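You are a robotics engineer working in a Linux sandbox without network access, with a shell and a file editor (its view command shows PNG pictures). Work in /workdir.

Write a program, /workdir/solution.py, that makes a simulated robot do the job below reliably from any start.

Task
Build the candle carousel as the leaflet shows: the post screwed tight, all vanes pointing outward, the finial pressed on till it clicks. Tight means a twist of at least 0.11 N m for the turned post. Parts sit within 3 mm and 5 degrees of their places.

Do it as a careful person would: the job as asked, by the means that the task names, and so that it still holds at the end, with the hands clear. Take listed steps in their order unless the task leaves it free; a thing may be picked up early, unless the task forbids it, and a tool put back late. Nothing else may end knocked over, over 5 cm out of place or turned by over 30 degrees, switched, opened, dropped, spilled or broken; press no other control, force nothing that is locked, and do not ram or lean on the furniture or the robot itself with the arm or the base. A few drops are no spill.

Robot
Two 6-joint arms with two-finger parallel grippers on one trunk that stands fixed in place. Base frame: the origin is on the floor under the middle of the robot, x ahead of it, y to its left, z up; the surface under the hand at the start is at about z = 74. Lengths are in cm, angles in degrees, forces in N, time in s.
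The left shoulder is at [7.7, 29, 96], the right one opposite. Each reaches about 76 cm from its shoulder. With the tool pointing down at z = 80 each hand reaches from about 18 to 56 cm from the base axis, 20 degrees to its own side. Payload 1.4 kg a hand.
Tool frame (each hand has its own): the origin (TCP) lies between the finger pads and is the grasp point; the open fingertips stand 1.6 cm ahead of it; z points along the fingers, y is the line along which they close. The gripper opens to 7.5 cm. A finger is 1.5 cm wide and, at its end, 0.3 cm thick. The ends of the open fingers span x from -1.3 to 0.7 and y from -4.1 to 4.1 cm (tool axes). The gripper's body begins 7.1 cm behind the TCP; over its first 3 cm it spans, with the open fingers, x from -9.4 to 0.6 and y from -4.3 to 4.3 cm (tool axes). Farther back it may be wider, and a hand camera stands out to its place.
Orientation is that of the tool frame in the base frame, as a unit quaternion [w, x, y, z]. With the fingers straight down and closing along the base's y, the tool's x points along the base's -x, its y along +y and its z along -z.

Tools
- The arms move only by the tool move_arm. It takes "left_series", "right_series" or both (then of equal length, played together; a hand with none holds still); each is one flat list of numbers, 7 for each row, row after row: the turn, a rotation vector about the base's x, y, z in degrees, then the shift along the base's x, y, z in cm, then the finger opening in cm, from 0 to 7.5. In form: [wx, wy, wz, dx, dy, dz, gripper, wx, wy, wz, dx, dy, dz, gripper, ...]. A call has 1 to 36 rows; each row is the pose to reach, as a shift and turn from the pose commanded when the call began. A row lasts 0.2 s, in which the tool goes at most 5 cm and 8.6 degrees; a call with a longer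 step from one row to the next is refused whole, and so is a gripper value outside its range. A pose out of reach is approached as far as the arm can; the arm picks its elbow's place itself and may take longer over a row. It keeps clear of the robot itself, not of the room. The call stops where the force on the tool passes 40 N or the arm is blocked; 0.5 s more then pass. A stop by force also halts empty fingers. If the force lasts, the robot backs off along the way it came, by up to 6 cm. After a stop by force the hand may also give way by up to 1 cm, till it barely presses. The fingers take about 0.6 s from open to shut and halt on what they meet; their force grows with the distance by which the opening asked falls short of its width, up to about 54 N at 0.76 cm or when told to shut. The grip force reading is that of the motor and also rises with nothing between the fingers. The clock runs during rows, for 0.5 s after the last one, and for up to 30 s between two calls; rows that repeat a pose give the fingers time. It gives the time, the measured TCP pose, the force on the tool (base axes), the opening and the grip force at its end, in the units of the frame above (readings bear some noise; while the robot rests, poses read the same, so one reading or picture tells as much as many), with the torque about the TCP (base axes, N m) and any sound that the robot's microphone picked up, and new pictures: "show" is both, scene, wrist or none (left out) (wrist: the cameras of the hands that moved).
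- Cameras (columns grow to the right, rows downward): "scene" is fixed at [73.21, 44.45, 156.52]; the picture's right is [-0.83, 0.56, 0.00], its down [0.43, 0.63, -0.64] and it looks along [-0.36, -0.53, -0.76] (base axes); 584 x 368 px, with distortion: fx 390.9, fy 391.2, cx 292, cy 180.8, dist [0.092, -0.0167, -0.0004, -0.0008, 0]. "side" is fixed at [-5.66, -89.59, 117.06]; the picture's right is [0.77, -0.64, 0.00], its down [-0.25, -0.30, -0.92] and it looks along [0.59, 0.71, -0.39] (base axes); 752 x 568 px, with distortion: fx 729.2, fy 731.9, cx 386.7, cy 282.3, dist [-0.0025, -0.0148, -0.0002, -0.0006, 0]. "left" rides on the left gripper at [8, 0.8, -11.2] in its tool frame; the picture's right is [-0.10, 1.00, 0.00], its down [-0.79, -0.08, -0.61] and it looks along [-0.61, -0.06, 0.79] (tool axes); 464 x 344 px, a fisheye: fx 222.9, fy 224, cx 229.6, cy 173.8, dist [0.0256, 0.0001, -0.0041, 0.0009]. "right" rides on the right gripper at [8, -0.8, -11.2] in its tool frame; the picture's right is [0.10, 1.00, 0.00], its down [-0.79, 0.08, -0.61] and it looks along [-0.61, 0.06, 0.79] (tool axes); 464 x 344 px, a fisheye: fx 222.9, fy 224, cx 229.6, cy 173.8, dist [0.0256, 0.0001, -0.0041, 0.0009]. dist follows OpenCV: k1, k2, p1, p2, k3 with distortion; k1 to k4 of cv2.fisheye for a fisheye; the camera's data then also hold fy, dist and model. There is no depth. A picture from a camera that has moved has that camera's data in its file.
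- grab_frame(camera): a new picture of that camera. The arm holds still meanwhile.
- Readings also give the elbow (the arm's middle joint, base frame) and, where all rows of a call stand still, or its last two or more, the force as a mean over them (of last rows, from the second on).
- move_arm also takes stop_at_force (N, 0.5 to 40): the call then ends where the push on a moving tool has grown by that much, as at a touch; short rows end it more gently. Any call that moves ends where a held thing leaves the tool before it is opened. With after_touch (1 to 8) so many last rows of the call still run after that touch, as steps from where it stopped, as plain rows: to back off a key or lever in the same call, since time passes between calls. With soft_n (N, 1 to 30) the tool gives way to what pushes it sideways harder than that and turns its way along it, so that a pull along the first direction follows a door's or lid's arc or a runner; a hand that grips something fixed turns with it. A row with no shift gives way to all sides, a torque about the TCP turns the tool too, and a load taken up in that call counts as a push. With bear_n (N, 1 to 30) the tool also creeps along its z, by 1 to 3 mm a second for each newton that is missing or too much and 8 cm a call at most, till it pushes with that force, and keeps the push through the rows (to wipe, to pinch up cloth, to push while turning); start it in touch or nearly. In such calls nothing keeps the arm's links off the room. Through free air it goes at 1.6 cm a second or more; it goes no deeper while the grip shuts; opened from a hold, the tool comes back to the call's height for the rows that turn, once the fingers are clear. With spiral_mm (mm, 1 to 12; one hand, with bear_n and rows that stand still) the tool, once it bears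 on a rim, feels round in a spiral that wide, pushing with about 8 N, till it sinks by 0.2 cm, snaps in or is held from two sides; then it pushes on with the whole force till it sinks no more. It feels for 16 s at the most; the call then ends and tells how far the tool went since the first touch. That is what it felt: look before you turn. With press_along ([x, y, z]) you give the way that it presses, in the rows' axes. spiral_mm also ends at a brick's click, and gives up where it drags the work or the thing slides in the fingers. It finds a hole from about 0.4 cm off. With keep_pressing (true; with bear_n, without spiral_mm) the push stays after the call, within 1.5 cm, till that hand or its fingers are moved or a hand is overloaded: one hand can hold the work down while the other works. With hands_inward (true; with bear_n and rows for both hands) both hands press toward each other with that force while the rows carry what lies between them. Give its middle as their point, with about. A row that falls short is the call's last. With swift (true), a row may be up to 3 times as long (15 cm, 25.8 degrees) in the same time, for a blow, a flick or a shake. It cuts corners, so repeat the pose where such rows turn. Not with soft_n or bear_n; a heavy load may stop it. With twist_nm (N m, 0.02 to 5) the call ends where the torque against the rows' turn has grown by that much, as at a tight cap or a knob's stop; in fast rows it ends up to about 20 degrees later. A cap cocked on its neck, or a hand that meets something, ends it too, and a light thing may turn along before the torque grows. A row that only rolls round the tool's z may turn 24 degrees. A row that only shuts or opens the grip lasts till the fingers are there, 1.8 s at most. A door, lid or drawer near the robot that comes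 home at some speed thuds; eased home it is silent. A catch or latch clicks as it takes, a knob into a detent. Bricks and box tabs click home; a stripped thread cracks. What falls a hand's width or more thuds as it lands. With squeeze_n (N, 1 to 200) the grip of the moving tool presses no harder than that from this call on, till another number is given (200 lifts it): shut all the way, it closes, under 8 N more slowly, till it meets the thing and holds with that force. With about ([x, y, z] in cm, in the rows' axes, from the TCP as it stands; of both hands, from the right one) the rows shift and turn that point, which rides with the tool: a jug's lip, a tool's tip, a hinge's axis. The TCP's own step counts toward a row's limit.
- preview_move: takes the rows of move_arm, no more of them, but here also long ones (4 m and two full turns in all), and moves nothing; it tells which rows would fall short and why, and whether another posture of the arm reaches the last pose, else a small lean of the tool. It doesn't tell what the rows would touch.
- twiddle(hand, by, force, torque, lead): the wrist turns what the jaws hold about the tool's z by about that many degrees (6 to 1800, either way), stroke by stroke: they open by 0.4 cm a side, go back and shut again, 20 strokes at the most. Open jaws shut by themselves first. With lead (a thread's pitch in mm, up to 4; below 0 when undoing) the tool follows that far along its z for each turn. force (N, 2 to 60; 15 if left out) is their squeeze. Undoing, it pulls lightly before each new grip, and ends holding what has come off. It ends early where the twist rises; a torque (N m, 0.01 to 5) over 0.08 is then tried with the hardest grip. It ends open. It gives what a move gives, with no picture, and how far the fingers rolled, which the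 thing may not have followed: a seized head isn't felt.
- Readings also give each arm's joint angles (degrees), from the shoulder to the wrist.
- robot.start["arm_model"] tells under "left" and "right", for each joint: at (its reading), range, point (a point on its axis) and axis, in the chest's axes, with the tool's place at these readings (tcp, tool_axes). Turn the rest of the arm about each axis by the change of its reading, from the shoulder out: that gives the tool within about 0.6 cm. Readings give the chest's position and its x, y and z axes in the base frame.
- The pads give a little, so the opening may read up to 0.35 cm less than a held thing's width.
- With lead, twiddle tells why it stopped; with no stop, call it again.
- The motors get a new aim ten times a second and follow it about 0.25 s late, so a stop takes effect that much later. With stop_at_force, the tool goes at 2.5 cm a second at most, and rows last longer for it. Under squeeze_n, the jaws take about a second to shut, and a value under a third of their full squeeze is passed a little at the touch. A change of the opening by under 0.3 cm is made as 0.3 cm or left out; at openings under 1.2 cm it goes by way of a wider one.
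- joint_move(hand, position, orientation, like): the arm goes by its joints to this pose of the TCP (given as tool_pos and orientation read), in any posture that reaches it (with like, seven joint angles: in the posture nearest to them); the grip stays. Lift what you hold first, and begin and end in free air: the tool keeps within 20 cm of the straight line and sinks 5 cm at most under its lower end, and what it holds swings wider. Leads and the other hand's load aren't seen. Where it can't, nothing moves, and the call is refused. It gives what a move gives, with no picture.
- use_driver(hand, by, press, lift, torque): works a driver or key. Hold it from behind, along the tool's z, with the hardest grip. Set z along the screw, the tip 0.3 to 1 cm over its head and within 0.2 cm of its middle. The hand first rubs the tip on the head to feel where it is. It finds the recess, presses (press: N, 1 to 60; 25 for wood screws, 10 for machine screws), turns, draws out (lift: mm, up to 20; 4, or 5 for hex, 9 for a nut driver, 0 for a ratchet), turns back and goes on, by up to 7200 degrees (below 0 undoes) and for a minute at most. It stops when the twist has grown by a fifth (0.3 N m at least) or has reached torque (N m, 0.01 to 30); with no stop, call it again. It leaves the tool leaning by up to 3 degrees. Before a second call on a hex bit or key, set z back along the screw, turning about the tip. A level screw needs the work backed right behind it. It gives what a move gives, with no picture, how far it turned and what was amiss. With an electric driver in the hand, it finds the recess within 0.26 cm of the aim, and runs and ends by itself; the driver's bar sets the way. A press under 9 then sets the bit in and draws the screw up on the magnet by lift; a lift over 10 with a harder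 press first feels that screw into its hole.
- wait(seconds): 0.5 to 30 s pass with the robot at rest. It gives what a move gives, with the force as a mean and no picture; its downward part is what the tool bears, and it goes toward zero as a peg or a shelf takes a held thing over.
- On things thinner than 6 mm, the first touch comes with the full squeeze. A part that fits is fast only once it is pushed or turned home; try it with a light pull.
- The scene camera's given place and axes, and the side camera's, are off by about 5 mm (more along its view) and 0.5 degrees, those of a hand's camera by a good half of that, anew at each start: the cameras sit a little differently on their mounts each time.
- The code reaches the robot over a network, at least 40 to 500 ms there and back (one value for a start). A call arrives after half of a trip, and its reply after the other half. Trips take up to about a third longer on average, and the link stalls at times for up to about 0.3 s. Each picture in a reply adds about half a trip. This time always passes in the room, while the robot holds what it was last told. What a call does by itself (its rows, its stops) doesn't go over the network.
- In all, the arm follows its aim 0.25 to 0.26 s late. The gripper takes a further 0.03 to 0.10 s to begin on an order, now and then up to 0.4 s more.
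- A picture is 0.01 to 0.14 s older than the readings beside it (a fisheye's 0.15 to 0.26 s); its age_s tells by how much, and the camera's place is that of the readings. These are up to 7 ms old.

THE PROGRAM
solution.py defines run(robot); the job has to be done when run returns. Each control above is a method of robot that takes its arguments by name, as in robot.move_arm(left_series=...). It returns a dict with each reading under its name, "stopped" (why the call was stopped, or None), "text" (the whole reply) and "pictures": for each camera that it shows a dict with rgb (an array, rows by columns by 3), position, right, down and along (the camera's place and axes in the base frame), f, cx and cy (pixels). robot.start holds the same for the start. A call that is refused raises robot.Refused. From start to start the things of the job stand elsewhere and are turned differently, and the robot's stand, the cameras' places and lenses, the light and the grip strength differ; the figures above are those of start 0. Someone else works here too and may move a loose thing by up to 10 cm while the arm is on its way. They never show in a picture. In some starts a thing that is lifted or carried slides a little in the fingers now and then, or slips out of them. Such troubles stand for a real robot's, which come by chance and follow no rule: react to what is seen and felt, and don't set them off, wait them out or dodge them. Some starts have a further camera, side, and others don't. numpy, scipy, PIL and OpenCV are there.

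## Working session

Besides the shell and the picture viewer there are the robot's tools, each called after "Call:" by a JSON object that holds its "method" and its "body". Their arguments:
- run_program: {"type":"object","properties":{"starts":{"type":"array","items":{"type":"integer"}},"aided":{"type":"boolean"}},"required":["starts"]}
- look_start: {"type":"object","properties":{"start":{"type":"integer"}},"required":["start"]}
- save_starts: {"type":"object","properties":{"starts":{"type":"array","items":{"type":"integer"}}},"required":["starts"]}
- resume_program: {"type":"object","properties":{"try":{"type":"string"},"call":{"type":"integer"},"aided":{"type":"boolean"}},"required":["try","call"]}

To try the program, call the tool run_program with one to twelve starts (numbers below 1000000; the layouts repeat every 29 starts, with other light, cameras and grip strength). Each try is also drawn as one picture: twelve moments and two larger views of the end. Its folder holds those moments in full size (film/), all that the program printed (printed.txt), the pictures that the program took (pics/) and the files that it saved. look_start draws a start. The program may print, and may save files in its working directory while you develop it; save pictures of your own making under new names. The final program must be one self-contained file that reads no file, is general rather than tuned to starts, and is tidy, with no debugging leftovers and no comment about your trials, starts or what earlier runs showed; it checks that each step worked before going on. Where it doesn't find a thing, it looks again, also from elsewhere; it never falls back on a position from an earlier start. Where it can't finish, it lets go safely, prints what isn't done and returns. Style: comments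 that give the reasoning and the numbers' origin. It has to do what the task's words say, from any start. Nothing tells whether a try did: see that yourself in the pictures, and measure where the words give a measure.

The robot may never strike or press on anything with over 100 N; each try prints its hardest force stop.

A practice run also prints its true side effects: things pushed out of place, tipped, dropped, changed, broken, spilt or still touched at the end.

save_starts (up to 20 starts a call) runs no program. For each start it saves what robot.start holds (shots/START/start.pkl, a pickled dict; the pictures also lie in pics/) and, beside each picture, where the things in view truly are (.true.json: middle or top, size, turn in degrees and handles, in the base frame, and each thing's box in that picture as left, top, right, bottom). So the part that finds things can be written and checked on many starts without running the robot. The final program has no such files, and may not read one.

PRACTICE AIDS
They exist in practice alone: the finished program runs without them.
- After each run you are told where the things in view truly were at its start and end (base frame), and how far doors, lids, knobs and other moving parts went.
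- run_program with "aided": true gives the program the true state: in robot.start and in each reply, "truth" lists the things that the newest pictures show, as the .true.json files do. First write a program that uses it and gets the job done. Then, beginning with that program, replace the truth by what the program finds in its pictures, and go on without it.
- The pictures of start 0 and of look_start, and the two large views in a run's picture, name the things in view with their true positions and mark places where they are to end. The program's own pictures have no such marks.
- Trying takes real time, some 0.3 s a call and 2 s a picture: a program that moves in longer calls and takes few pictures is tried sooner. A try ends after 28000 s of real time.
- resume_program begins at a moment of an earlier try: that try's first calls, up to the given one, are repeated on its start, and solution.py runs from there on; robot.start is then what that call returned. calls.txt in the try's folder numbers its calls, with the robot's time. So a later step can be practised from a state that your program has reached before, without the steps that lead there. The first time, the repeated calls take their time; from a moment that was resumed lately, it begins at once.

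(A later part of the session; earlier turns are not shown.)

Call:
{"method": "run_program", "body": {"starts": [261,263,265,267,269,271,273,275,277,279,281,283]}}

```text
start 261: the program ran to its end; ended at 2009 s after 990 calls; force stops 0; side effects: none; picture: runs/049_start261/film.png
truly, at the start (base frame, cm): round carousel base middle [52.4, -12.8, 75.5], turned -4.0 degrees; brass candle socket middle [62.7, 5.5, 75.6], turned 167.0 degrees; small red taper middle [45.4, 28.8, 78.0], turned -90.0 degrees; brass candle socket middle [30.1, -2.5, 75.6], turned 57.0 degrees; small red taper middle [45.4, 21.6, 78.0], turned -90.0 degrees; brass candle socket middle [40.7, 13.4, 75.6], turned -101.0 degrees; small red taper middle [45.4, 14.4, 78.0], turned -90.0 degrees; brass candle socket middle [30.1, -10.2, 75.6], turned 79.0 degrees; small red taper middle [45.4, 7.2, 78.0], turned -90.0 degrees; vane hub middle [53.3, -29.1, 76.4], turned -92.0 degrees; wooden vane middle [34.6, -17.0, 75.3], turned 81.0 degrees; wooden vane middle [33.6, -53.1, 75.8], turned -33.0 degrees; wooden vane middle [45.7, -45.8, 75.3], turned 100.0 degrees; wooden vane middle [29.6, -32.0, 75.3], turned -76.0 degrees; wooden vane middle [58.4, -42.2, 75.3], turned -62.0 degrees; wooden vane middle [54.3, -58.1, 75.3], turned 164.0 degrees
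truly, at the end (base frame, cm): round carousel base middle [35.6, -6.0, 75.5], turned 4.0 degrees; brass candle socket middle [30.2, -1.2, 76.3], turned 137.0 degrees; small red taper middle [40.4, -0.6, 79.6], turned -161.0 degrees; brass candle socket middle [30.8, -11.4, 76.3], turned -60.0 degrees; small red taper middle [30.2, -1.2, 79.6], turned -116.0 degrees; brass candle socket middle [40.4, -0.6, 76.3], turned -88.0 degrees; small red taper middle [30.9, -11.3, 79.6], turned 47.0 degrees; brass candle socket middle [40.9, -10.8, 76.3], turned 126.0 degrees; small red taper middle [41.0, -10.8, 79.6], turned -73.0 degrees; vane hub middle [35.6, -6.0, 92.4], turned -149.0 degrees; wooden vane middle [35.7, -12.9, 92.1], turned -89.0 degrees; wooden vane middle [29.6, -9.6, 92.1], turned -149.0 degrees; wooden vane middle [35.5, 1.0, 92.1], turned 91.0 degrees; wooden vane middle [29.5, -2.6, 92.1], turned 151.0 degrees; wooden vane middle [41.7, -9.4, 92.1], turned -29.0 degrees; wooden vane middle [41.6, -2.4, 92.1], turned 31.0 degrees
Setback: the socket is not where it was
The carousel is built.

start 263: the program ran to its end; ended at 1905 s after 968 calls; force stops 0; side effects: none; picture: runs/049_start263/film.png
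truly, at the start (base frame, cm): round carousel base middle [49.4, -2.4, 75.5], turned -71.0 degrees; brass candle socket middle [52.7, 31.7, 75.6], turned 67.0 degrees; small red taper middle [45.4, 33.8, 78.0], turned -90.0 degrees; brass candle socket middle [50.7, 23.1, 75.6], turned 43.0 degrees; small red taper middle [45.4, 26.6, 78.0], turned -90.0 degrees; brass candle socket middle [28.6, 35.1, 75.6], turned 101.0 degrees; small red taper middle [45.4, 19.4, 78.0], turned -90.0 degrees; brass candle socket middle [32.8, 4.4, 75.6], turned 163.0 degrees; small red taper middle [45.4, 12.2, 78.0], turned -90.0 degrees; vane hub middle [57.2, -29.8, 76.4], turned 168.0 degrees; wooden vane middle [44.3, -23.2, 75.3], turned 35.0 degrees; wooden vane middle [29.8, -21.8, 75.3], turned 58.0 degrees; wooden vane middle [28.8, -10.2, 75.3], turned 149.0 degrees; wooden vane middle [46.4, -45.6, 75.3], turned 8.0 degrees; wooden vane middle [44.0, -36.9, 75.3], turned -153.0 degrees; wooden vane middle [62.4, -47.6, 75.3], turned -140.0 degrees
truly, at the end (base frame, cm): round carousel base middle [35.8, -1.8, 75.5], turned -70.0 degrees; brass candle socket middle [29.3, 1.2, 76.3], turned 55.0 degrees; small red taper middle [42.3, -4.8, 79.6], turned -146.0 degrees; brass candle socket middle [42.3, -4.8, 76.3], turned 26.0 degrees; small red taper middle [32.7, -8.4, 79.6], turned 35.0 degrees; brass candle socket middle [38.9, 4.7, 76.3], turned 80.0 degrees; small red taper middle [38.9, 4.8, 79.6], turned -131.0 degrees; brass candle socket middle [32.7, -8.3, 76.3], turned -33.0 degrees; small red taper middle [29.3, 1.2, 79.6], turned -99.0 degrees; vane hub middle [35.8, -1.8, 92.4], turned 112.0 degrees; wooden vane middle [28.9, -0.9, 92.1], turned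 172.0 degrees; wooden vane middle [38.4, -8.2, 92.1], turned -68.0 degrees; wooden vane middle [31.5, -7.3, 92.1], turned -128.0 degrees; wooden vane middle [33.1, 4.6, 92.1], turned 112.0 degrees; wooden vane middle [40.0, 3.7, 92.1], turned 52.0 degrees; wooden vane middle [42.6, -2.7, 92.1], turned -8.0 degrees
Setback: the socket is not where it was
The carousel is built.

start 265: the program ran to its end; ended at 2204 s after 1176 calls; force stops 0; side effects: none; picture: runs/049_start265/film.png
truly, at the start (base frame, cm): round carousel base middle [54.3, 4.8, 75.5], turned 24.0 degrees; brass candle socket middle [37.6, 23.3, 75.7], turned 11.0 degrees; small red taper middle [50.4, 43.8, 78.0], turned -90.0 degrees; brass candle socket middle [34.8, 50.2, 75.6], turned -40.0 degrees; small red taper middle [50.4, 36.6, 78.0], turned -90.0 degrees; brass candle socket middle [70.0, 40.4, 75.6], turned -117.0 degrees; small red taper middle [50.4, 29.4, 78.0], turned -90.0 degrees; brass candle socket middle [71.1, 19.8, 75.6], turned -78.0 degrees; small red taper middle [50.4, 22.2, 78.0], turned -90.0 degrees; vane hub middle [59.0, -16.3, 76.4], turned -81.0 degrees; wooden vane middle [45.2, -11.5, 76.4], turned 0.0 degrees; wooden vane middle [34.5, -12.9, 75.3], turned 103.0 degrees; wooden vane middle [34.7, 5.8, 75.3], turned 31.0 degrees; wooden vane middle [43.3, -44.5, 75.3], turned -30.0 degrees; wooden vane middle [58.5, -38.1, 75.3], turned -48.0 degrees; wooden vane middle [34.3, -26.0, 75.3], turned 86.0 degrees
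truly, at the end (base frame, cm): round carousel base middle [41.2, 7.8, 75.5], turned -20.0 degrees; brass candle socket middle [38.2, 14.4, 76.3], turned 31.0 degrees; small red taper middle [38.2, 14.4, 79.6], turned -126.0 degrees; brass candle socket middle [47.7, 10.8, 76.3], turned -62.0 degrees; small red taper middle [47.8, 10.8, 79.6], turned -110.0 degrees; brass candle socket middle [44.2, 1.3, 76.3], turned -58.0 degrees; small red taper middle [34.6, 4.7, 79.6], turned 71.0 degrees; brass candle socket middle [34.6, 4.8, 76.3], turned -11.0 degrees; small red taper middle [44.2, 1.3, 79.6], turned 85.0 degrees; vane hub middle [41.2, 7.8, 92.4], turned 172.0 degrees; wooden vane middle [34.3, 8.8, 92.1], turned 172.0 degrees; wooden vane middle [38.6, 14.3, 92.1], turned 112.0 degrees; wooden vane middle [48.1, 6.9, 92.1], turned -8.0 degrees; wooden vane middle [36.9, 2.4, 92.1], turned -128.0 degrees; wooden vane middle [43.8, 1.4, 92.1], turned -68.0 degrees; wooden vane middle [45.5, 13.3, 92.1], turned 52.0 degrees
Setback: the vane did not find its hole
Setback: the right arm can't reach that far
The carousel is built.

start 267: the program ran to its end; ended at 2221 s after 1127 calls; force stops 0; side effects: none; picture: runs/049_start267/film.png
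truly, at the start (base frame, cm): round carousel base middle [55.4, -6.2, 75.5], turned 171.0 degrees; brass candle socket middle [36.5, 33.2, 75.6], turned -140.0 degrees; small red taper middle [50.4, 28.8, 78.0], turned -90.0 degrees; brass candle socket middle [33.7, 21.1, 75.6], turned -49.0 degrees; small red taper middle [50.4, 21.6, 78.0], turned -90.0 degrees; brass candle socket middle [35.9, 13.6, 75.6], turned 141.0 degrees; small red taper middle [50.4, 14.4, 78.0], turned -90.0 degrees; brass candle socket middle [34.7, 5.4, 75.6], turned -84.0 degrees; small red taper middle [50.4, 7.2, 78.0], turned -90.0 degrees; vane hub middle [60.7, -27.8, 76.4], turned 2.0 degrees; wooden vane middle [35.3, -22.5, 75.3], turned -166.0 degrees; wooden vane middle [48.8, -27.0, 75.3], turned 130.0 degrees; wooden vane middle [34.1, -41.8, 75.3], turned -119.0 degrees; wooden vane middle [35.7, -5.7, 75.3], turned 58.0 degrees; wooden vane middle [38.9, -58.4, 75.3], turned 115.0 degrees; wooden vane middle [50.0, -45.7, 75.3], turned 64.0 degrees
truly, at the end (base frame, cm): round carousel base middle [39.8, -6.8, 75.5], turned -173.0 degrees; brass candle socket middle [44.3, -1.2, 76.3], turned -169.0 degrees; small red taper middle [34.2, -2.4, 79.6], turned -83.0 degrees; brass candle socket middle [45.5, -11.3, 76.3], turned 4.0 degrees; small red taper middle [35.4, -12.5, 79.6], turned 128.0 degrees; brass candle socket middle [34.3, -2.4, 76.3], turned 129.0 degrees; small red taper middle [45.5, -11.2, 79.6], turned -37.0 degrees; brass candle socket middle [35.4, -12.5, 76.3], turned -113.0 degrees; small red taper middle [44.4, -1.2, 79.6], turned -143.0 degrees; vane hub middle [39.9, -6.8, 92.4], turned -106.0 degrees; wooden vane middle [37.9,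 -13.5, 92.1], turned -106.0 degrees; wooden vane middle [46.6, -5.2, 92.1], turned 14.0 degrees; wooden vane middle [41.8, -0.2, 92.1], turned 74.0 degrees; wooden vane middle [35.1, -1.8, 92.1], turned 134.0 degrees; wooden vane middle [44.7, -11.9, 92.1], turned -46.0 degrees; wooden vane middle [33.1, -8.4, 92.1], turned -166.0 degrees
Setback: the right arm was stopped: stopped in row 4 (right hand): the held thing left the tool; the commanded pose is now the measured one
Setback: the right arm was stopped: out of reach
Setback: the right arm was stopped: out of reach
Setback: the right arm can't reach that far
The carousel is built.

start 269: the program ran to its end; ended at 2192 s after 1074 calls; force stops 0; side effects: none; picture: runs/049_start269/film.png
truly, at the start (base frame, cm): round carousel base middle [66.9, 26.3, 75.5], turned -5.0 degrees; brass candle socket middle [40.4, 14.7, 75.6], turned 141.0 degrees; small red taper middle [50.4, 43.8, 78.0], turned -90.0 degrees; brass candle socket middle [37.6, 37.5, 75.7], turned -100.0 degrees; small red taper middle [50.4, 36.6, 78.0], turned -90.0 degrees; brass candle socket middle [35.2, 45.3, 75.6], turned 138.0 degrees; small red taper middle [50.4, 29.4, 78.0], turned -90.0 degrees; brass candle socket middle [68.3, 41.1, 75.6], turned -54.0 degrees; small red taper middle [50.4, 22.2, 78.0], turned -90.0 degrees; vane hub middle [55.0, 1.5, 76.4], turned -171.0 degrees; wooden vane middle [41.5, 0.9, 75.3], turned -22.0 degrees; wooden vane middle [61.2, -14.0, 75.3], turned 160.0 degrees; wooden vane middle [45.2, -21.9, 76.4], turned 0.0 degrees; wooden vane middle [35.3, -27.4, 75.3], turned -66.0 degrees; wooden vane middle [55.3, -32.8, 75.3], turned -126.0 degrees; wooden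 vane middle [35.1, -15.5, 75.3], turned -134.0 degrees
truly, at the end (base frame, cm): round carousel base middle [40.2, 7.9, 75.5], turned -69.0 degrees; brass candle socket middle [37.4, 1.4, 76.3], turned 19.0 degrees; small red taper middle [43.2, 14.5, 79.6], turned -174.0 degrees; brass candle socket middle [43.2, 14.5, 76.3], turned -84.0 degrees; small red taper middle [33.6, 10.9, 79.6], turned -130.0 degrees; brass candle socket middle [46.8, 5.1, 76.3], turned 88.0 degrees; small red taper middle [37.4, 1.4, 79.6], turned 112.0 degrees; brass candle socket middle [33.6, 10.9, 76.3], turned -175.0 degrees; small red taper middle [46.8, 5.1, 79.6], turned -129.0 degrees; vane hub middle [40.2, 7.9, 92.4], turned 50.0 degrees; wooden vane middle [37.8, 14.5, 92.1], turned 110.0 degrees; wooden vane middle [42.6, 1.4, 92.1], turned -70.0 degrees; wooden vane middle [35.8, 2.6, 92.1], turned -130.0 degrees; wooden vane middle [33.4, 9.1, 92.1], turned 170.0 degrees; wooden vane middle [47.1, 6.8, 92.1], turned -10.0 degrees; wooden vane middle [44.7, 13.3, 92.1], turned 50.0 degrees
Setback: the socket lies otherwise than it seemed
Setback: the finial lies otherwise than it seemed
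The carousel is built.

start 271: the program ran to its end; ended at 2041 s after 1096 calls; force stops 0; side effects: none; picture: runs/049_start271/film.png
truly, at the start (base frame, cm): round carousel base middle [49.4, -2.6, 75.5], turned -107.0 degrees; brass candle socket middle [65.5, 31.9, 75.6], turned 43.0 degrees; small red taper middle [55.4, 33.8, 78.0], turned -90.0 degrees; brass candle socket middle [41.9, 42.8, 75.6], turned -115.0 degrees; small red taper middle [55.4, 26.6, 78.0], turned -90.0 degrees; brass candle socket middle [66.2, 20.8, 75.6], turned -111.0 degrees; small red taper middle [55.4, 19.4, 78.0], turned -90.0 degrees; brass candle socket middle [49.9, 13.7, 75.8], turned -145.0 degrees; small red taper middle [55.4, 12.2, 78.0], turned -90.0 degrees; vane hub middle [64.4, -53.8, 76.4], turned 176.0 degrees; wooden vane middle [40.8, -49.8, 75.3], turned -86.0 degrees; wooden vane middle [37.6, -24.3, 75.3], turned 73.0 degrees; wooden vane middle [57.4, -26.7, 75.3], turned -84.0 degrees; wooden vane middle [50.2, -37.1, 76.4], turned 0.0 degrees; wooden vane middle [62.7, -28.7, 75.3], turned 101.0 degrees; wooden vane middle [50.8, -58.1, 75.3], turned -151.0 degrees
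truly, at the end (base frame, cm): round carousel base middle [41.7, -9.5, 75.5], turned -96.0 degrees; brass candle socket middle [46.3, -15.0, 76.3], turned 26.0 degrees; small red taper middle [36.2, -14.0, 79.6], turned -80.0 degrees; brass candle socket middle [47.3, -4.9, 76.3], turned -165.0 degrees; small red taper middle [47.3, -4.9, 79.6], turned -154.0 degrees; brass candle socket middle [36.1, -14.0, 76.3], turned -138.0 degrees; small red taper middle [37.2, -4.0, 79.6], turned -80.0 degrees; brass candle socket middle [37.2, -4.0, 76.3], turned -179.0 degrees; small red taper middle [46.3, -15.0, 79.6], turned -51.0 degrees; vane hub middle [41.7, -9.4, 92.4], turned 104.0 degrees; wooden vane middle [35.0, -7.4, 92.1], turned 164.0 degrees; wooden vane middle [46.7, -4.6, 92.1], turned 44.0 degrees; wooden vane middle [43.3, -16.2, 92.1], turned -76.0 degrees; wooden vane middle [36.6, -14.2, 92.1], turned -136.0 degrees; wooden vane middle [40.1, -2.7, 92.1], turned 104.0 degrees; wooden vane middle [48.4, -11.4, 92.1], turned -16.0 degrees
Setback: the right arm was stopped: stopped in row 8 (right hand): the held thing left the tool; the commanded pose is now the measured one
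Setback: the left arm was stopped: out of reach
Setback: the vane is not where it was
The carousel is built.

start 273: the program ran to its end; ended at 2308 s after 1099 calls; force stops 0; side effects: none; picture: runs/049_start273/film.png
truly, at the start (base frame, cm): round carousel base middle [59.1, -0.5, 75.5], turned -90.0 degrees; brass candle socket middle [63.9, 30.8, 75.6], turned -136.0 degrees; small red taper middle [55.4, 33.8, 78.0], turned -90.0 degrees; brass candle socket middle [63.0, 18.2, 75.6], turned 41.0 degrees; small red taper middle [55.4, 26.6, 78.0], turned -90.0 degrees; brass candle socket middle [38.6, 18.9, 75.6], turned -18.0 degrees; small red taper middle [55.4, 19.4, 78.0], turned -90.0 degrees; brass candle socket middle [49.8, 33.7, 75.8], turned 65.0 degrees; small red taper middle [55.4, 12.2, 78.0], turned -90.0 degrees; vane hub middle [62.9, -23.8, 76.4], turned -77.0 degrees; wooden vane middle [43.9, -14.0, 75.3], turned 12.0 degrees; wooden vane middle [41.0, -41.0, 75.3], turned -119.0 degrees; wooden vane middle [43.0, -27.4, 75.0], turned -98.0 degrees; wooden vane middle [49.3, -40.1, 75.2], turned 88.0 degrees; wooden vane middle [66.7, -43.6, 75.3], turned -17.0 degrees; wooden vane middle [47.7, -52.7, 75.3], turned 129.0 degrees
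truly, at the end (base frame, cm): round carousel base middle [41.3, -8.7, 75.5], turned -125.0 degrees; brass candle socket middle [34.2, -9.9, 76.3], turned -152.0 degrees; small red taper middle [34.2, -9.9, 79.6], turned -95.0 degrees; brass candle socket middle [48.4, -7.4, 76.3], turned -63.0 degrees; small red taper middle [40.0, -1.5, 79.6], turned -129.0 degrees; brass candle socket middle [42.5, -15.8, 76.3], turned 3.0 degrees; small red taper middle [48.4, -7.4, 79.6], turned -140.0 degrees; brass candle socket middle [40.0, -1.5, 76.3], turned -13.0 degrees; small red taper middle [42.5, -15.8, 79.6], turned -64.0 degrees; vane hub middle [41.2, -8.6, 92.4], turned -177.0 degrees; wooden vane middle [44.4, -2.4, 92.1], turned 63.0 degrees; wooden vane middle [37.4, -2.8, 92.1], turned 123.0 degrees; wooden vane middle [34.3, -9.0, 92.1], turned -177.0 degrees; wooden vane middle [45.0, -14.5, 92.1], turned -57.0 degrees; wooden vane middle [38.1, -14.8, 92.1], turned -117.0 degrees; wooden vane middle [48.2, -8.2, 92.1], turned 3.0 degrees
Setback: no way was found to take the vane
Setback: the vane lies otherwise than it seemed
The carousel is built.

start 275: the program ran to its end; ended at 974 s after 446 calls; force stops 0; side effects: none; picture: runs/049_start275/film.png
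truly, at the start (base frame, cm): round carousel base middle [61.1, 0.0, 75.5], turned -85.0 degrees; brass candle socket middle [40.8, 50.0, 75.6], turned 70.0 degrees; small red taper middle [55.4, 38.8, 78.0], turned -90.0 degrees; brass candle socket middle [64.2, 37.8, 75.6], turned -100.0 degrees; small red taper middle [55.4, 31.6, 78.0], turned -90.0 degrees; brass candle socket middle [76.7, 23.8, 75.6], turned -54.0 degrees; small red taper middle [55.4, 24.4, 78.0], turned -90.0 degrees; brass candle socket middle [40.4, 16.5, 75.6], turned -38.0 degrees; small red taper middle [55.4, 17.2, 78.0], turned -90.0 degrees; vane hub middle [67.1, -19.0, 76.4], turned -33.0 degrees; wooden vane middle [38.6, -8.8, 75.3], turned -109.0 degrees; wooden vane middle [63.9, -49.9, 75.3], turned -91.0 degrees; wooden vane middle [37.9, -28.7, 75.3], turned 101.0 degrees; wooden vane middle [41.1, -53.0, 75.3], turned -170.0 degrees; wooden vane middle [53.4, -48.0, 75.3], turned -27.0 degrees; wooden vane middle [59.0, -36.8, 75.3], turned 138.0 degrees
truly, at the end (base frame, cm): round carousel base middle [42.0, -4.5, 75.5], turned -5.0 degrees; brass candle socket middle [47.6, 0.0, 76.3], turned 8.0 degrees; small red taper middle [55.4, 38.8, 78.0], turned -90.0 degrees; brass candle socket middle [36.4, -9.1, 76.3], turned -54.0 degrees; small red taper middle [55.4, 31.6, 78.0], turned -90.0 degrees; brass candle socket middle [77.3, 28.0, 75.6], turned 21.0 degrees; small red taper middle [55.4, 24.4, 78.0], turned -90.0 degrees; brass candle socket middle [37.4, 1.0, 76.3], turned -51.0 degrees; small red taper middle [55.4, 17.2, 78.0], turned -90.0 degrees; vane hub middle [67.1, -19.0, 76.4], turned -33.0 degrees; wooden vane middle [63.7, -29.4, 75.3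], turned 4.0 degrees; wooden vane middle [63.9, -49.9, 75.3], turned -91.0 degrees; wooden vane middle [37.9, -28.7, 75.3], turned 101.0 degrees; wooden vane middle [41.1, -53.0, 75.3], turned -170.0 degrees; wooden vane middle [53.4, -48.0, 75.3], turned -27.0 degrees; wooden vane middle [59.0, -36.8, 75.3], turned 138.0 degrees
Setback: no way was found to take the vane
Setback: the left arm can't reach that far
Setback: the base is not where it was
Setback: the socket lies otherwise than it seemed
Setback: the left arm was stopped: stopped in row 7 (left hand): the held thing left the tool; the commanded pose is now the measured one
Setback: no way was found to take the socket
Setback: no way was found to take the socket
Setback: no way was found to take the socket
Setback: no way was found to take the socket
Setback: no way was found to take the socket
Setback: no way was found to take the socket
Setback: no way was found to take the socket
Gave up because no way was found to take the socket. Not done: socket, taper, taper, taper, taper, hub, vane, vane, vane, vane, vane, vane, finial, the finial's click.

start 277: the program ran to its end; ended at 2779 s after 1285 calls; force stops 0; side effects: none; picture: runs/049_start277/film.png
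truly, at the start (base frame, cm): round carousel base middle [54.0, -5.7, 75.5], turned -90.0 degrees; brass candle socket middle [64.5, 13.7, 75.6], turned -5.0 degrees; small red taper middle [50.4, 33.8, 78.0], turned -90.0 degrees; brass candle socket middle [33.2, 29.4, 75.6], turned -10.0 degrees; small red taper middle [50.4, 26.6, 78.0], turned -90.0 degrees; brass candle socket middle [65.5, 39.7, 75.6], turned -31.0 degrees; small red taper middle [50.4, 19.4, 78.0], turned -90.0 degrees; brass candle socket middle [34.8, 9.8, 75.6], turned 138.0 degrees; small red taper middle [50.4, 12.2, 78.0], turned -90.0 degrees; vane hub middle [60.3, -21.4, 76.4], turned 89.0 degrees; wooden vane middle [61.5, -31.0, 75.3], turned -8.0 degrees; wooden vane middle [34.9, -3.9, 75.3], turned 88.0 degrees; wooden vane middle [34.4, -17.1, 75.3], turned 52.0 degrees; wooden vane middle [51.0, -43.9, 75.3], turned -163.0 degrees; wooden vane middle [63.5, -42.5, 75.3], turned -70.0 degrees; wooden vane middle [49.5, -54.6, 75.3], turned 43.0 degrees
truly, at the end (base frame, cm): round carousel base middle [40.0, -6.2, 75.5], turned -72.0 degrees; brass candle socket middle [33.6, -2.9, 76.3], turned -13.0 degrees; small red taper middle [43.3, 0.2, 79.6], turned -132.0 degrees; brass candle socket middle [43.3, 0.2, 76.3], turned -31.0 degrees; small red taper middle [36.6, -12.6, 79.6], turned 38.0 degrees; brass candle socket middle [46.4, -9.6, 76.3], turned 2.0 degrees; small red taper middle [33.5, -2.9, 79.6], turned 50.0 degrees; brass candle socket middle [36.6, -12.6, 76.3], turned 123.0 degrees; small red taper middle [46.4, -9.6, 79.6], turned -27.0 degrees; vane hub middle [40.0, -6.2, 92.4], turned -76.0 degrees; wooden vane middle [38.3, 0.5, 92.1], turned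 104.0 degrees; wooden vane middle [33.3, -4.3, 92.1], turned 164.0 degrees; wooden vane middle [46.6, -8.1, 92.1], turned -16.0 degrees; wooden vane middle [41.6, -12.9, 92.1], turned -76.0 degrees; wooden vane middle [44.9, -1.3, 92.1], turned 44.0 degrees; wooden vane middle [35.0, -11.0, 92.1], turned -136.0 degrees
Setback: the base is not where it was
Setback: no way was found to take the vane
Setback: no way was found to take the vane
Setback: no way was found to take the vane
Setback: the finial lies otherwise than it seemed
The carousel is built.

start 279: the program ran to its end; ended at 2091 s after 1058 calls; force stops 0; side effects: none; picture: runs/049_start279/film.png
truly, at the start (base frame, cm): round carousel base middle [56.7, -16.6, 75.5], turned -93.0 degrees; brass candle socket middle [32.6, 32.7, 75.6], turned -41.0 degrees; small red taper middle [50.4, 23.8, 78.0], turned -90.0 degrees; brass candle socket middle [42.6, 32.1, 75.6], turned -78.0 degrees; small red taper middle [50.4, 16.6, 78.0], turned -90.0 degrees; brass candle socket middle [38.3, -5.8, 75.6], turned -27.0 degrees; small red taper middle [50.4, 9.4, 78.0], turned -90.0 degrees; brass candle socket middle [62.7, 7.6, 75.6], turned -113.0 degrees; small red taper middle [50.4, 2.2, 78.0], turned -90.0 degrees; vane hub middle [35.1, -20.4, 76.4], turned 156.0 degrees; wooden vane middle [49.8, -57.6, 75.3], turned -68.0 degrees; wooden vane middle [47.5, -69.4, 75.3], turned -58.0 degrees; wooden vane middle [37.3, -44.7, 75.8], turned -38.0 degrees; wooden vane middle [57.4, -53.3, 75.3], turned 120.0 degrees; wooden vane middle [61.2, -40.3, 75.3], turned -146.0 degrees; wooden vane middle [48.0, -44.8, 75.3], turned 51.0 degrees
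truly, at the end (base frame, cm): round carousel base middle [40.4, -11.3, 75.5], turned -49.0 degrees; brass candle socket middle [39.8, -18.5, 76.3], turned -39.0 degrees; small red taper middle [33.2, -10.8, 79.6], turned -76.0 degrees; brass candle socket middle [33.2, -10.8, 76.3], turned 71.0 degrees; small red taper middle [39.8, -18.5, 79.6], turned -50.0 degrees; brass candle socket middle [47.6, -11.9, 76.3], turned -26.0 degrees; small red taper middle [41.0, -4.2, 79.6], turned -111.0 degrees; brass candle socket middle [41.0, -4.2, 76.3], turned -133.0 degrees; small red taper middle [47.5, -11.9, 79.6], turned -96.0 degrees; vane hub middle [40.5, -11.3, 92.4], turned -75.0 degrees; wooden vane middle [42.2, -18.0, 92.1], turned -75.0 degrees; wooden vane middle [38.7, -4.6, 92.1], turned 105.0 degrees; wooden vane middle [33.8, -9.5, 92.1], turned 165.0 degrees; wooden vane middle [45.4, -6.5, 92.1], turned 45.0 degrees; wooden vane middle [35.5, -16.2, 92.1], turned -135.0 degrees; wooden vane middle [47.2, -13.2, 92.1], turned -15.0 degrees
Setback: the left arm can't reach that far
The carousel is built.

start 281: the program ran to its end; ended at 1990 s after 1000 calls; force stops 0; side effects: none; picture: runs/049_start281/film.png
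truly, at the start (base frame, cm): round carousel base middle [47.4, -4.4, 75.5], turned -98.0 degrees; brass candle socket middle [66.3, 27.7, 75.6], turned 168.0 degrees; small red taper middle [50.4, 33.8, 78.0], turned -90.0 degrees; brass candle socket middle [69.4, 7.0, 75.6], turned -34.0 degrees; small red taper middle [50.4, 26.6, 78.0], turned -90.0 degrees; brass candle socket middle [32.4, -2.5, 75.6], turned 59.0 degrees; small red taper middle [50.4, 19.4, 78.0], turned -90.0 degrees; brass candle socket middle [58.4, 25.0, 75.6], turned 118.0 degrees; small red taper middle [50.4, 12.2, 78.0], turned -90.0 degrees; vane hub middle [61.3, -27.3, 76.4], turned 13.0 degrees; wooden vane middle [63.0, -42.4, 75.3], turned -113.0 degrees; wooden vane middle [45.2, -26.7, 76.4], turned 0.0 degrees; wooden vane middle [48.9, -31.6, 75.3], turned 9.0 degrees; wooden vane middle [46.7, -47.3, 75.3], turned -119.0 degrees; wooden vane middle [34.3, -27.5, 75.3], turned 105.0 degrees; wooden vane middle [34.5, -48.2, 75.3], turned -178.0 degrees
truly, at the end (base frame, cm): round carousel base middle [40.2, -6.7, 75.5], turned -114.0 degrees; brass candle socket middle [33.6, -9.3, 76.3], turned 169.0 degrees; small red taper middle [37.7, 0.0, 79.6], turned -128.0 degrees; brass candle socket middle [47.0, -4.0, 76.3], turned -92.0 degrees; small red taper middle [33.6, -9.3, 79.6], turned 97.0 degrees; brass candle socket middle [42.8, -13.4, 76.3], turned 64.0 degrees; small red taper middle [47.0, -4.0, 79.6], turned -128.0 degrees; brass candle socket middle [37.7, 0.0, 76.3], turned 66.0 degrees; small red taper middle [42.9, -13.3, 79.6], turned -85.0 degrees; vane hub middle [40.3, -6.6, 92.4], turned -174.0 degrees; wooden vane middle [37.5, -13.0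, 92.1], turned -114.0 degrees; wooden vane middle [33.4, -7.3, 92.1], turned -174.0 degrees; wooden vane middle [36.2, -1.0, 92.1], turned 126.0 degrees; wooden vane middle [47.2, -5.9, 92.1], turned 6.0 degrees; wooden vane middle [43.1, -0.3, 92.1], turned 66.0 degrees; wooden vane middle [44.4, -12.2, 92.1], turned -54.0 degrees
The carousel is built.

start 283: the program ran to its end; ended at 2112 s after 1038 calls; force stops 0; side effects: none; picture: runs/049_start283/film.png
truly, at the start (base frame, cm): round carousel base middle [47.9, -13.8, 75.5], turned -97.0 degrees; brass candle socket middle [62.1, 16.2, 75.6], turned -46.0 degrees; small red taper middle [45.4, 23.8, 78.0], turned -90.0 degrees; brass candle socket middle [57.7, 4.9, 75.6], turned -3.0 degrees; small red taper middle [45.4, 16.6, 78.0], turned -90.0 degrees; brass candle socket middle [64.3, -8.7, 75.6], turned -137.0 degrees; small red taper middle [45.4, 9.4, 78.0], turned -90.0 degrees; brass candle socket middle [30.1, 10.5, 75.6], turned -2.0 degrees; small red taper middle [45.4, 2.2, 78.0], turned -90.0 degrees; vane hub middle [59.9, -34.4, 76.4], turned 0.0 degrees; wooden vane middle [30.3, -52.7, 75.3], turned -103.0 degrees; wooden vane middle [30.5, -30.4, 75.3], turned -46.0 degrees; wooden vane middle [29.8, -9.9, 75.3], turned 32.0 degrees; wooden vane middle [59.5, -55.5, 75.3], turned 5.0 degrees; wooden vane middle [41.7, -55.5, 75.3], turned -92.0 degrees; wooden vane middle [59.2, -48.4, 75.3], turned -4.0 degrees
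truly, at the end (base frame, cm): round carousel base middle [35.3, -11.1, 75.5], turned -80.0 degrees; brass candle socket middle [39.4, -5.1, 76.3], turned -69.0 degrees; small red taper middle [39.5, -5.1, 79.6], turned -126.0 degrees; brass candle socket middle [29.4, -7.0, 76.3], turned -32.0 degrees; small red taper middle [29.4, -7.0, 79.6], turned 54.0 degrees; brass candle socket middle [41.3, -15.2, 76.3], turned -83.0 degrees; small red taper middle [31.2, -16.9, 79.6], turned -35.0 degrees; brass candle socket middle [31.2, -16.9, 76.3], turned -32.0 degrees; small red taper middle [41.3, -15.2, 79.6], turned -96.0 degrees; vane hub middle [35.4, -11.0, 92.4], turned 173.0 degrees; wooden vane middle [38.1, -17.4, 92.1], turned -67.0 degrees; wooden vane middle [39.5, -5.4, 92.1], turned 53.0 degrees; wooden vane middle [31.2, -16.6, 92.1], turned -127.0 degrees; wooden vane middle [42.3, -11.8, 92.1], turned -7.0 degrees; wooden vane middle [32.6, -4.6, 92.1], turned 113.0 degrees; wooden vane middle [28.5, -10.2, 92.1], turned 173.0 degrees
Setback: the socket is not where it was
Setback: the finial lies otherwise than it seemed
The carousel is built.
```

```bash
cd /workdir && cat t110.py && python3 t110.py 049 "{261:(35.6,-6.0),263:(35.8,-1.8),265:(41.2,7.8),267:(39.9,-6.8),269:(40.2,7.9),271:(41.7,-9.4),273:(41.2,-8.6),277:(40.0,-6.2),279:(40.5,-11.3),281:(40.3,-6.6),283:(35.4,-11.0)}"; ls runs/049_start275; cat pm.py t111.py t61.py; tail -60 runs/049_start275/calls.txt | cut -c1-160
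```

```text
import cv2,numpy as np,glob,sys,os,json
hubs=eval(sys.argv[2]); rows=[]
for s,(x,y) in hubs.items():
    d=f'/workdir/runs/{sys.argv[1]}_start{s}/pics/'
    fs=sorted((os.path.basename(f) for f in glob.glob(d+'*.png')),key=lambda f:int(f.split('_')[0]))[-6:]
    out=[]
    for name,z,half in (('top',94.0,4.5),('foot',77,5)):
      c=[]
      for f in fs:
        j=json.load(open(d+f[:-3]+'json'))
        if j.get('model')!='fisheye': continue
        v=np.array([x,y,z])-j['position']; p=np.array([j['right'],j['down'],j['along']])@v; r=np.linalg.norm(v)
        th=np.arccos(p[2]/r); u=p[:2]/np.linalg.norm(p[:2])*th*j['f']+[j['cx'],j['cy']]
        if th<.72: c.append((abs(v[2])/r+r/100,f,u,r,j))
      if not c: out.append(np.zeros((200,200,3),np.uint8)); continue
      _,f,u,r,j=min(c,key=lambda t:t[0]); im=cv2.imread(d+f); k=100/(half/r*j['f'])
      up=np.array([j['right'][2],j['down'][2]]); a=np.degrees(np.arctan2(up[0],-up[1]))
      M=cv2.getRotationMatrix2D(tuple(u),a,k); M[:,2]+=100-u
      im=cv2.warpAffine(im,M,(200,200),flags=cv2.INTER_CUBIC); cv2.putText(im,f'{s} {f[:-4]}',(2,14),0,.45,(255,255,0),1); out.append(im)
    rows.append(np.vstack(out))
while len(rows)%6: rows.append(rows[0]*0)
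cv2.imwrite('/workdir/v/a.png',np.vstack([np.hstack(rows[i:i+6]) for i in range(0,len(rows),6)]))
calls.txt
film
film.png
pics
printed.txt
solution.py
import cv2,numpy as np,glob,sys,os
run,lo,hi=sys.argv[1].split(':'); d=f'/workdir/runs/{run}/pics/'
fs=[f for f in sorted((os.path.basename(f) for f in glob.glob(d+'*.png')),key=lambda f:int(f.split('_')[0])) if int(lo)<=int(f.split('_')[0])<=int(hi)]
print(fs); ims=[]
for f in fs[:16]:
    im=cv2.resize(cv2.imread(d+f),(464,344)); cv2.putText(im,f,(2,14),0,.5,(0,255,255),1); ims.append(im)
while len(ims)%4: ims.append(ims[0]*0)
cv2.imwrite('/workdir/v/a.png',np.vstack([np.hstack(ims[i:i+4]) for i in range(0,len(ims),4)]))
import cv2,numpy as np,glob,sys,os,json
run,lo,hi=sys.argv[1].split(':'); P=np.array(eval(sys.argv[2])); half=float(sys.argv[3])
d=f'/workdir/runs/{run}/pics/'
fs=[f for f in sorted((os.path.basename(f) for f in glob.glob(d+'*.png')),key=lambda f:int(f.split('_')[0])) if int(lo)<=int(f.split('_')[0])<=int(hi)]
c=[]
for f in fs:
    j=json.load(open(d+f[:-3]+'json'))
    if j.get('model')!='fisheye': continue
    v=P-j['position']; p=np.array([j['right'],j['down'],j['along']])@v; r=np.linalg.norm(v)
    th=np.arccos(p[2]/r); u=p[:2]/np.linalg.norm(p[:2])*th*j['f']+[j['cx'],j['cy']]
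    if th<.8 and 20<u[1]<170: c.append((r,f,u,j))
ims=[]
for r,f,u,j in sorted(c,key=lambda t:t[0])[:18]:
    im=cv2.imread(d+f); k=100/(half/r*j['f'])
    up=np.array([j['right'][2],j['down'][2]]); a=np.degrees(np.arctan2(up[0],-up[1]))
    M=cv2.getRotationMatrix2D(tuple(u),a,k); M[:,2]+=100-u
    im=cv2.warpAffine(im,M,(200,200),flags=cv2.INTER_CUBIC); cv2.putText(im,f'{f[:-4]} {r:.0f}',(2,14),0,.45,(255,255,0),1); ims.append(im)
while len(ims)%6: ims.append(ims[0]*0)
cv2.imwrite('/workdir/v/a.png',np.vstack([np.hstack(ims[i:i+6]) for i in range(0,len(ims),6)]))
from t10 import *
import lab; lab.trace.__class__.__call__=lambda *a:None
# dry run of the plans: choose() for every part, teleporting
for s in map(int,sys.argv[1:]):
    fn=f'v/det{s}.pkl'
    c=undump(fn if os.path.exists(fn) and os.path.getmtime(fn)>time.time()-86400 and True else sorted(glob.glob(f'runs/*_start{s}/survey.pkl'))[-1]); c.__class__=Job; t0=time.time()
    for a in c.arms: a.fix=np.eye(4); a.lead=np.array([-FRICTION,FRICTION])
    for t in c.parts: t.tries=0
    c.clutter=Solids.around(); c.choose_site(); out=[]
    def plan(part,seats,rise,clear=False):
        txt=part.kind[:3]
        for _ in range(5):
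            try: (arm,g,tw,slew),rest=c.choose(part,seats,rise,clear)
            except Blocked: c.current=part; dump(c,f'v/blk{s}{part.kind}.pkl'); return txt+f' BLOCKED{np.round(part.middle[:2])}'
            txt+=arm.name[0].upper()+(f'({slew})' if slew else '')
            if rest is None: return txt
            part.pose=rest[0]; part.anchor=None
            if clear: return txt+'~'
        return txt+' LOOP'
    for t in c.parts:
        if t.kind!='base' and norm((moved(t.pose,t.shape.marks)-c.site)[:,:2]).min()<12: out.append(plan(t,c.seats_at_site(t.kind),LIFT,True))
    b=c.the('base'); out.append(plan(b,c.seats_at_site('base'),LIFT)); b.pose=shift(*c.site)@turn(Z,c.random.uniform(0,90))
    for kind in ORDER:
        if kind=='vane':
            for _ in range(8):
                h=c.hemmed_in()
                if not h: break
                out.append('HEM'+plan(h[0],c.seats_at_site(h[0].kind),LIFT,True)); h[0].tries+='BLOCK' in out[-1]
        for t in sorted([t for t in c.parts if t.kind==kind],key=lambda t:-t.middle[2]):
            pl=c.places(kind) if kind=='post' or c.the('post').host else []
            if not pl: continue
            poses=np.array([h.pose@x for h,x in pl]) if kind!='vane' else c.the('hub').pose@ROUND@HUB_HOLES[0]
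            out.append(plan(t,poses,ENTRY[kind]+HOVER)); t.host,t.seat=pl[0]; t.anchor=None; carry_along(c.parts)
    print(s,np.round(c.site[:2]),round(time.time()-t0),' '.join(out),flush=True)
387 839.1 s grab_frame
388 839.2 s grab_frame
389 840.7 s move_arm
390 842.1 s move_arm
391 843.5 s move_arm
392 843.5 s grab_frame
393 843.6 s grab_frame
394 845.2 s move_arm
395 846.6 s move_arm
396 846.7 s grab_frame
397 846.8 s grab_frame
398 848.8 s move_arm
399 850.5 s move_arm
400 854.3 s move_arm
401 854.3 s grab_frame
402 854.4 s grab_frame
403 856.2 s move_arm
404 857.3 s move_arm
405 859.1 s move_arm
406 861.7 s move_arm
407 861.8 s grab_frame
408 861.9 s grab_frame
409 871.9 s move_arm
410 873.1 s move_arm
411 873.1 s grab_frame
412 874.7 s move_arm
413 874.8 s grab_frame
414 876.3 s move_arm
415 878.9 s move_arm
416 882.4 s move_arm
417 882.5 s grab_frame
418 884.3 s move_arm
419 884.3 s grab_frame
420 887.0 s move_arm
421 889.0 s move_arm
422 890.2 s move_arm
423 892.6 s move_arm
424 893.4 s joint_move
425 894.6 s move_arm
426 895.7 s move_arm
427 897.1 s move_arm
428 899.5 s move_arm
429 903.1 s move_arm
430 903.1 s grab_frame
431 908.0 s move_arm
432 908.0 s grab_frame
433 912.8 s move_arm
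434 913.0 s grab_frame
435 916.8 s move_arm
436 917.0 s grab_frame
437 921.0 s move_arm
438 921.0 s grab_frame
439 926.3 s move_arm
440 926.4 s grab_frame
441 930.3 s move_arm
442 930.4 s grab_frame
443 933.2 s move_arm
444 933.3 s grab_frame
445 967.5 s move_arm
446 973.5 s move_arm
```

View /workdir/v/a.png

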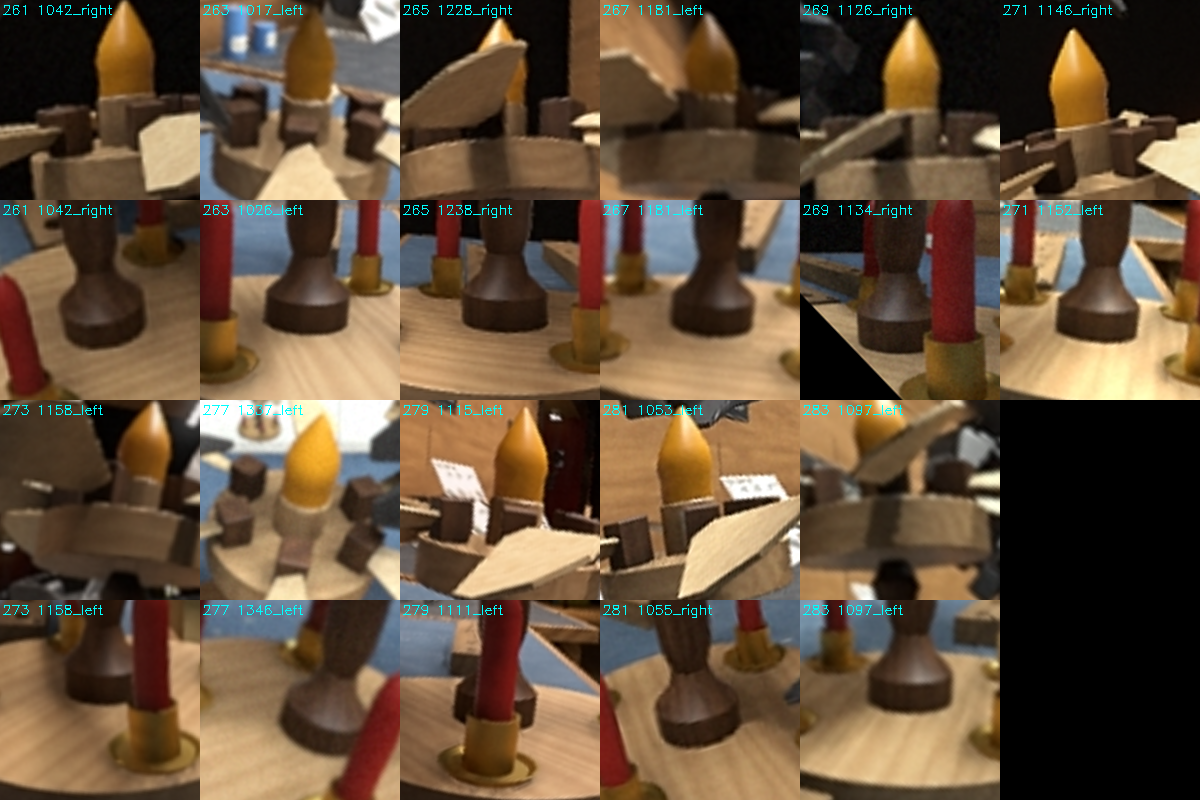

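```bash
cd /workdir && python3 t111.py 049_start265:1215:1300 "(41.2,7.8,94)" 4.5 && cp v/a.png v/b1.png && python3 t111.py 049_start283:1075:1200 "(35.4,-11,94)" 4.5 && cp v/a.png v/b2.png; n=$(ls runs/049_start275/pics/*.png | sed 's#.*/##; s/_.*//' | sort -n | tail -1); python3 t111.py 049_start275:$((n-15)):$n "(77.3,28,75.6)" 6 && cp v/a.png v/b3.png; python3 -c "
import cv2,numpy as np
cv2.imwrite('v/a.png',np.vstack([cv2.imread(f'v/b{i}.png')[:200] for i in (1,2,3)]))"; cmp solution.py runs/049_start283/solution.py && echo "solution.py = the one tried"
```

```text
solution.py = the one tried
```

View /workdir/v/a.png

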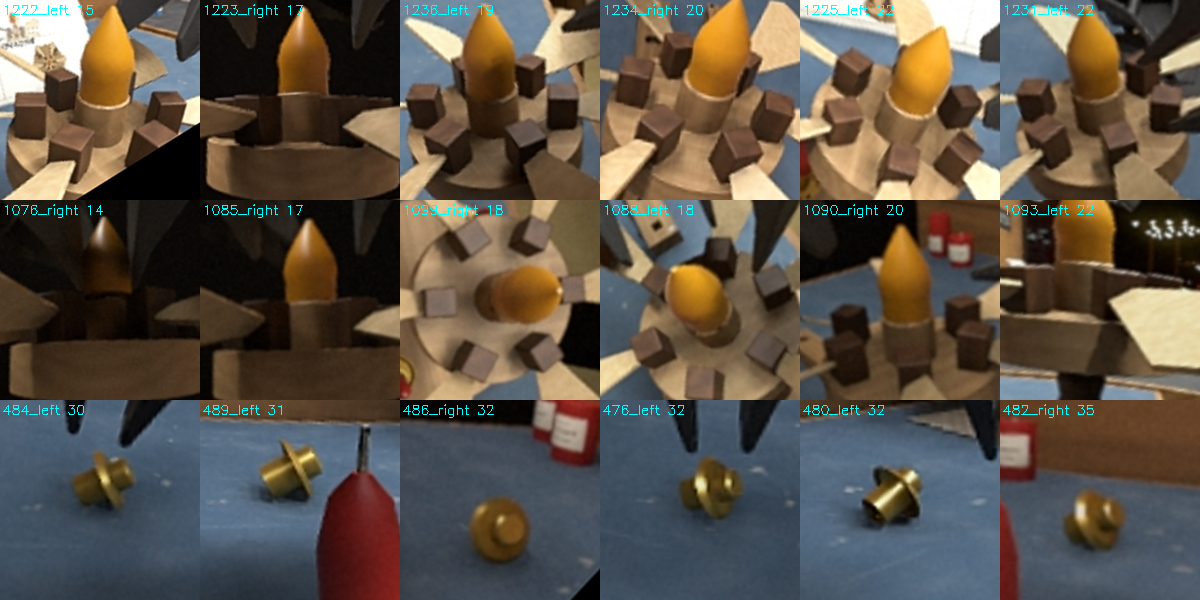

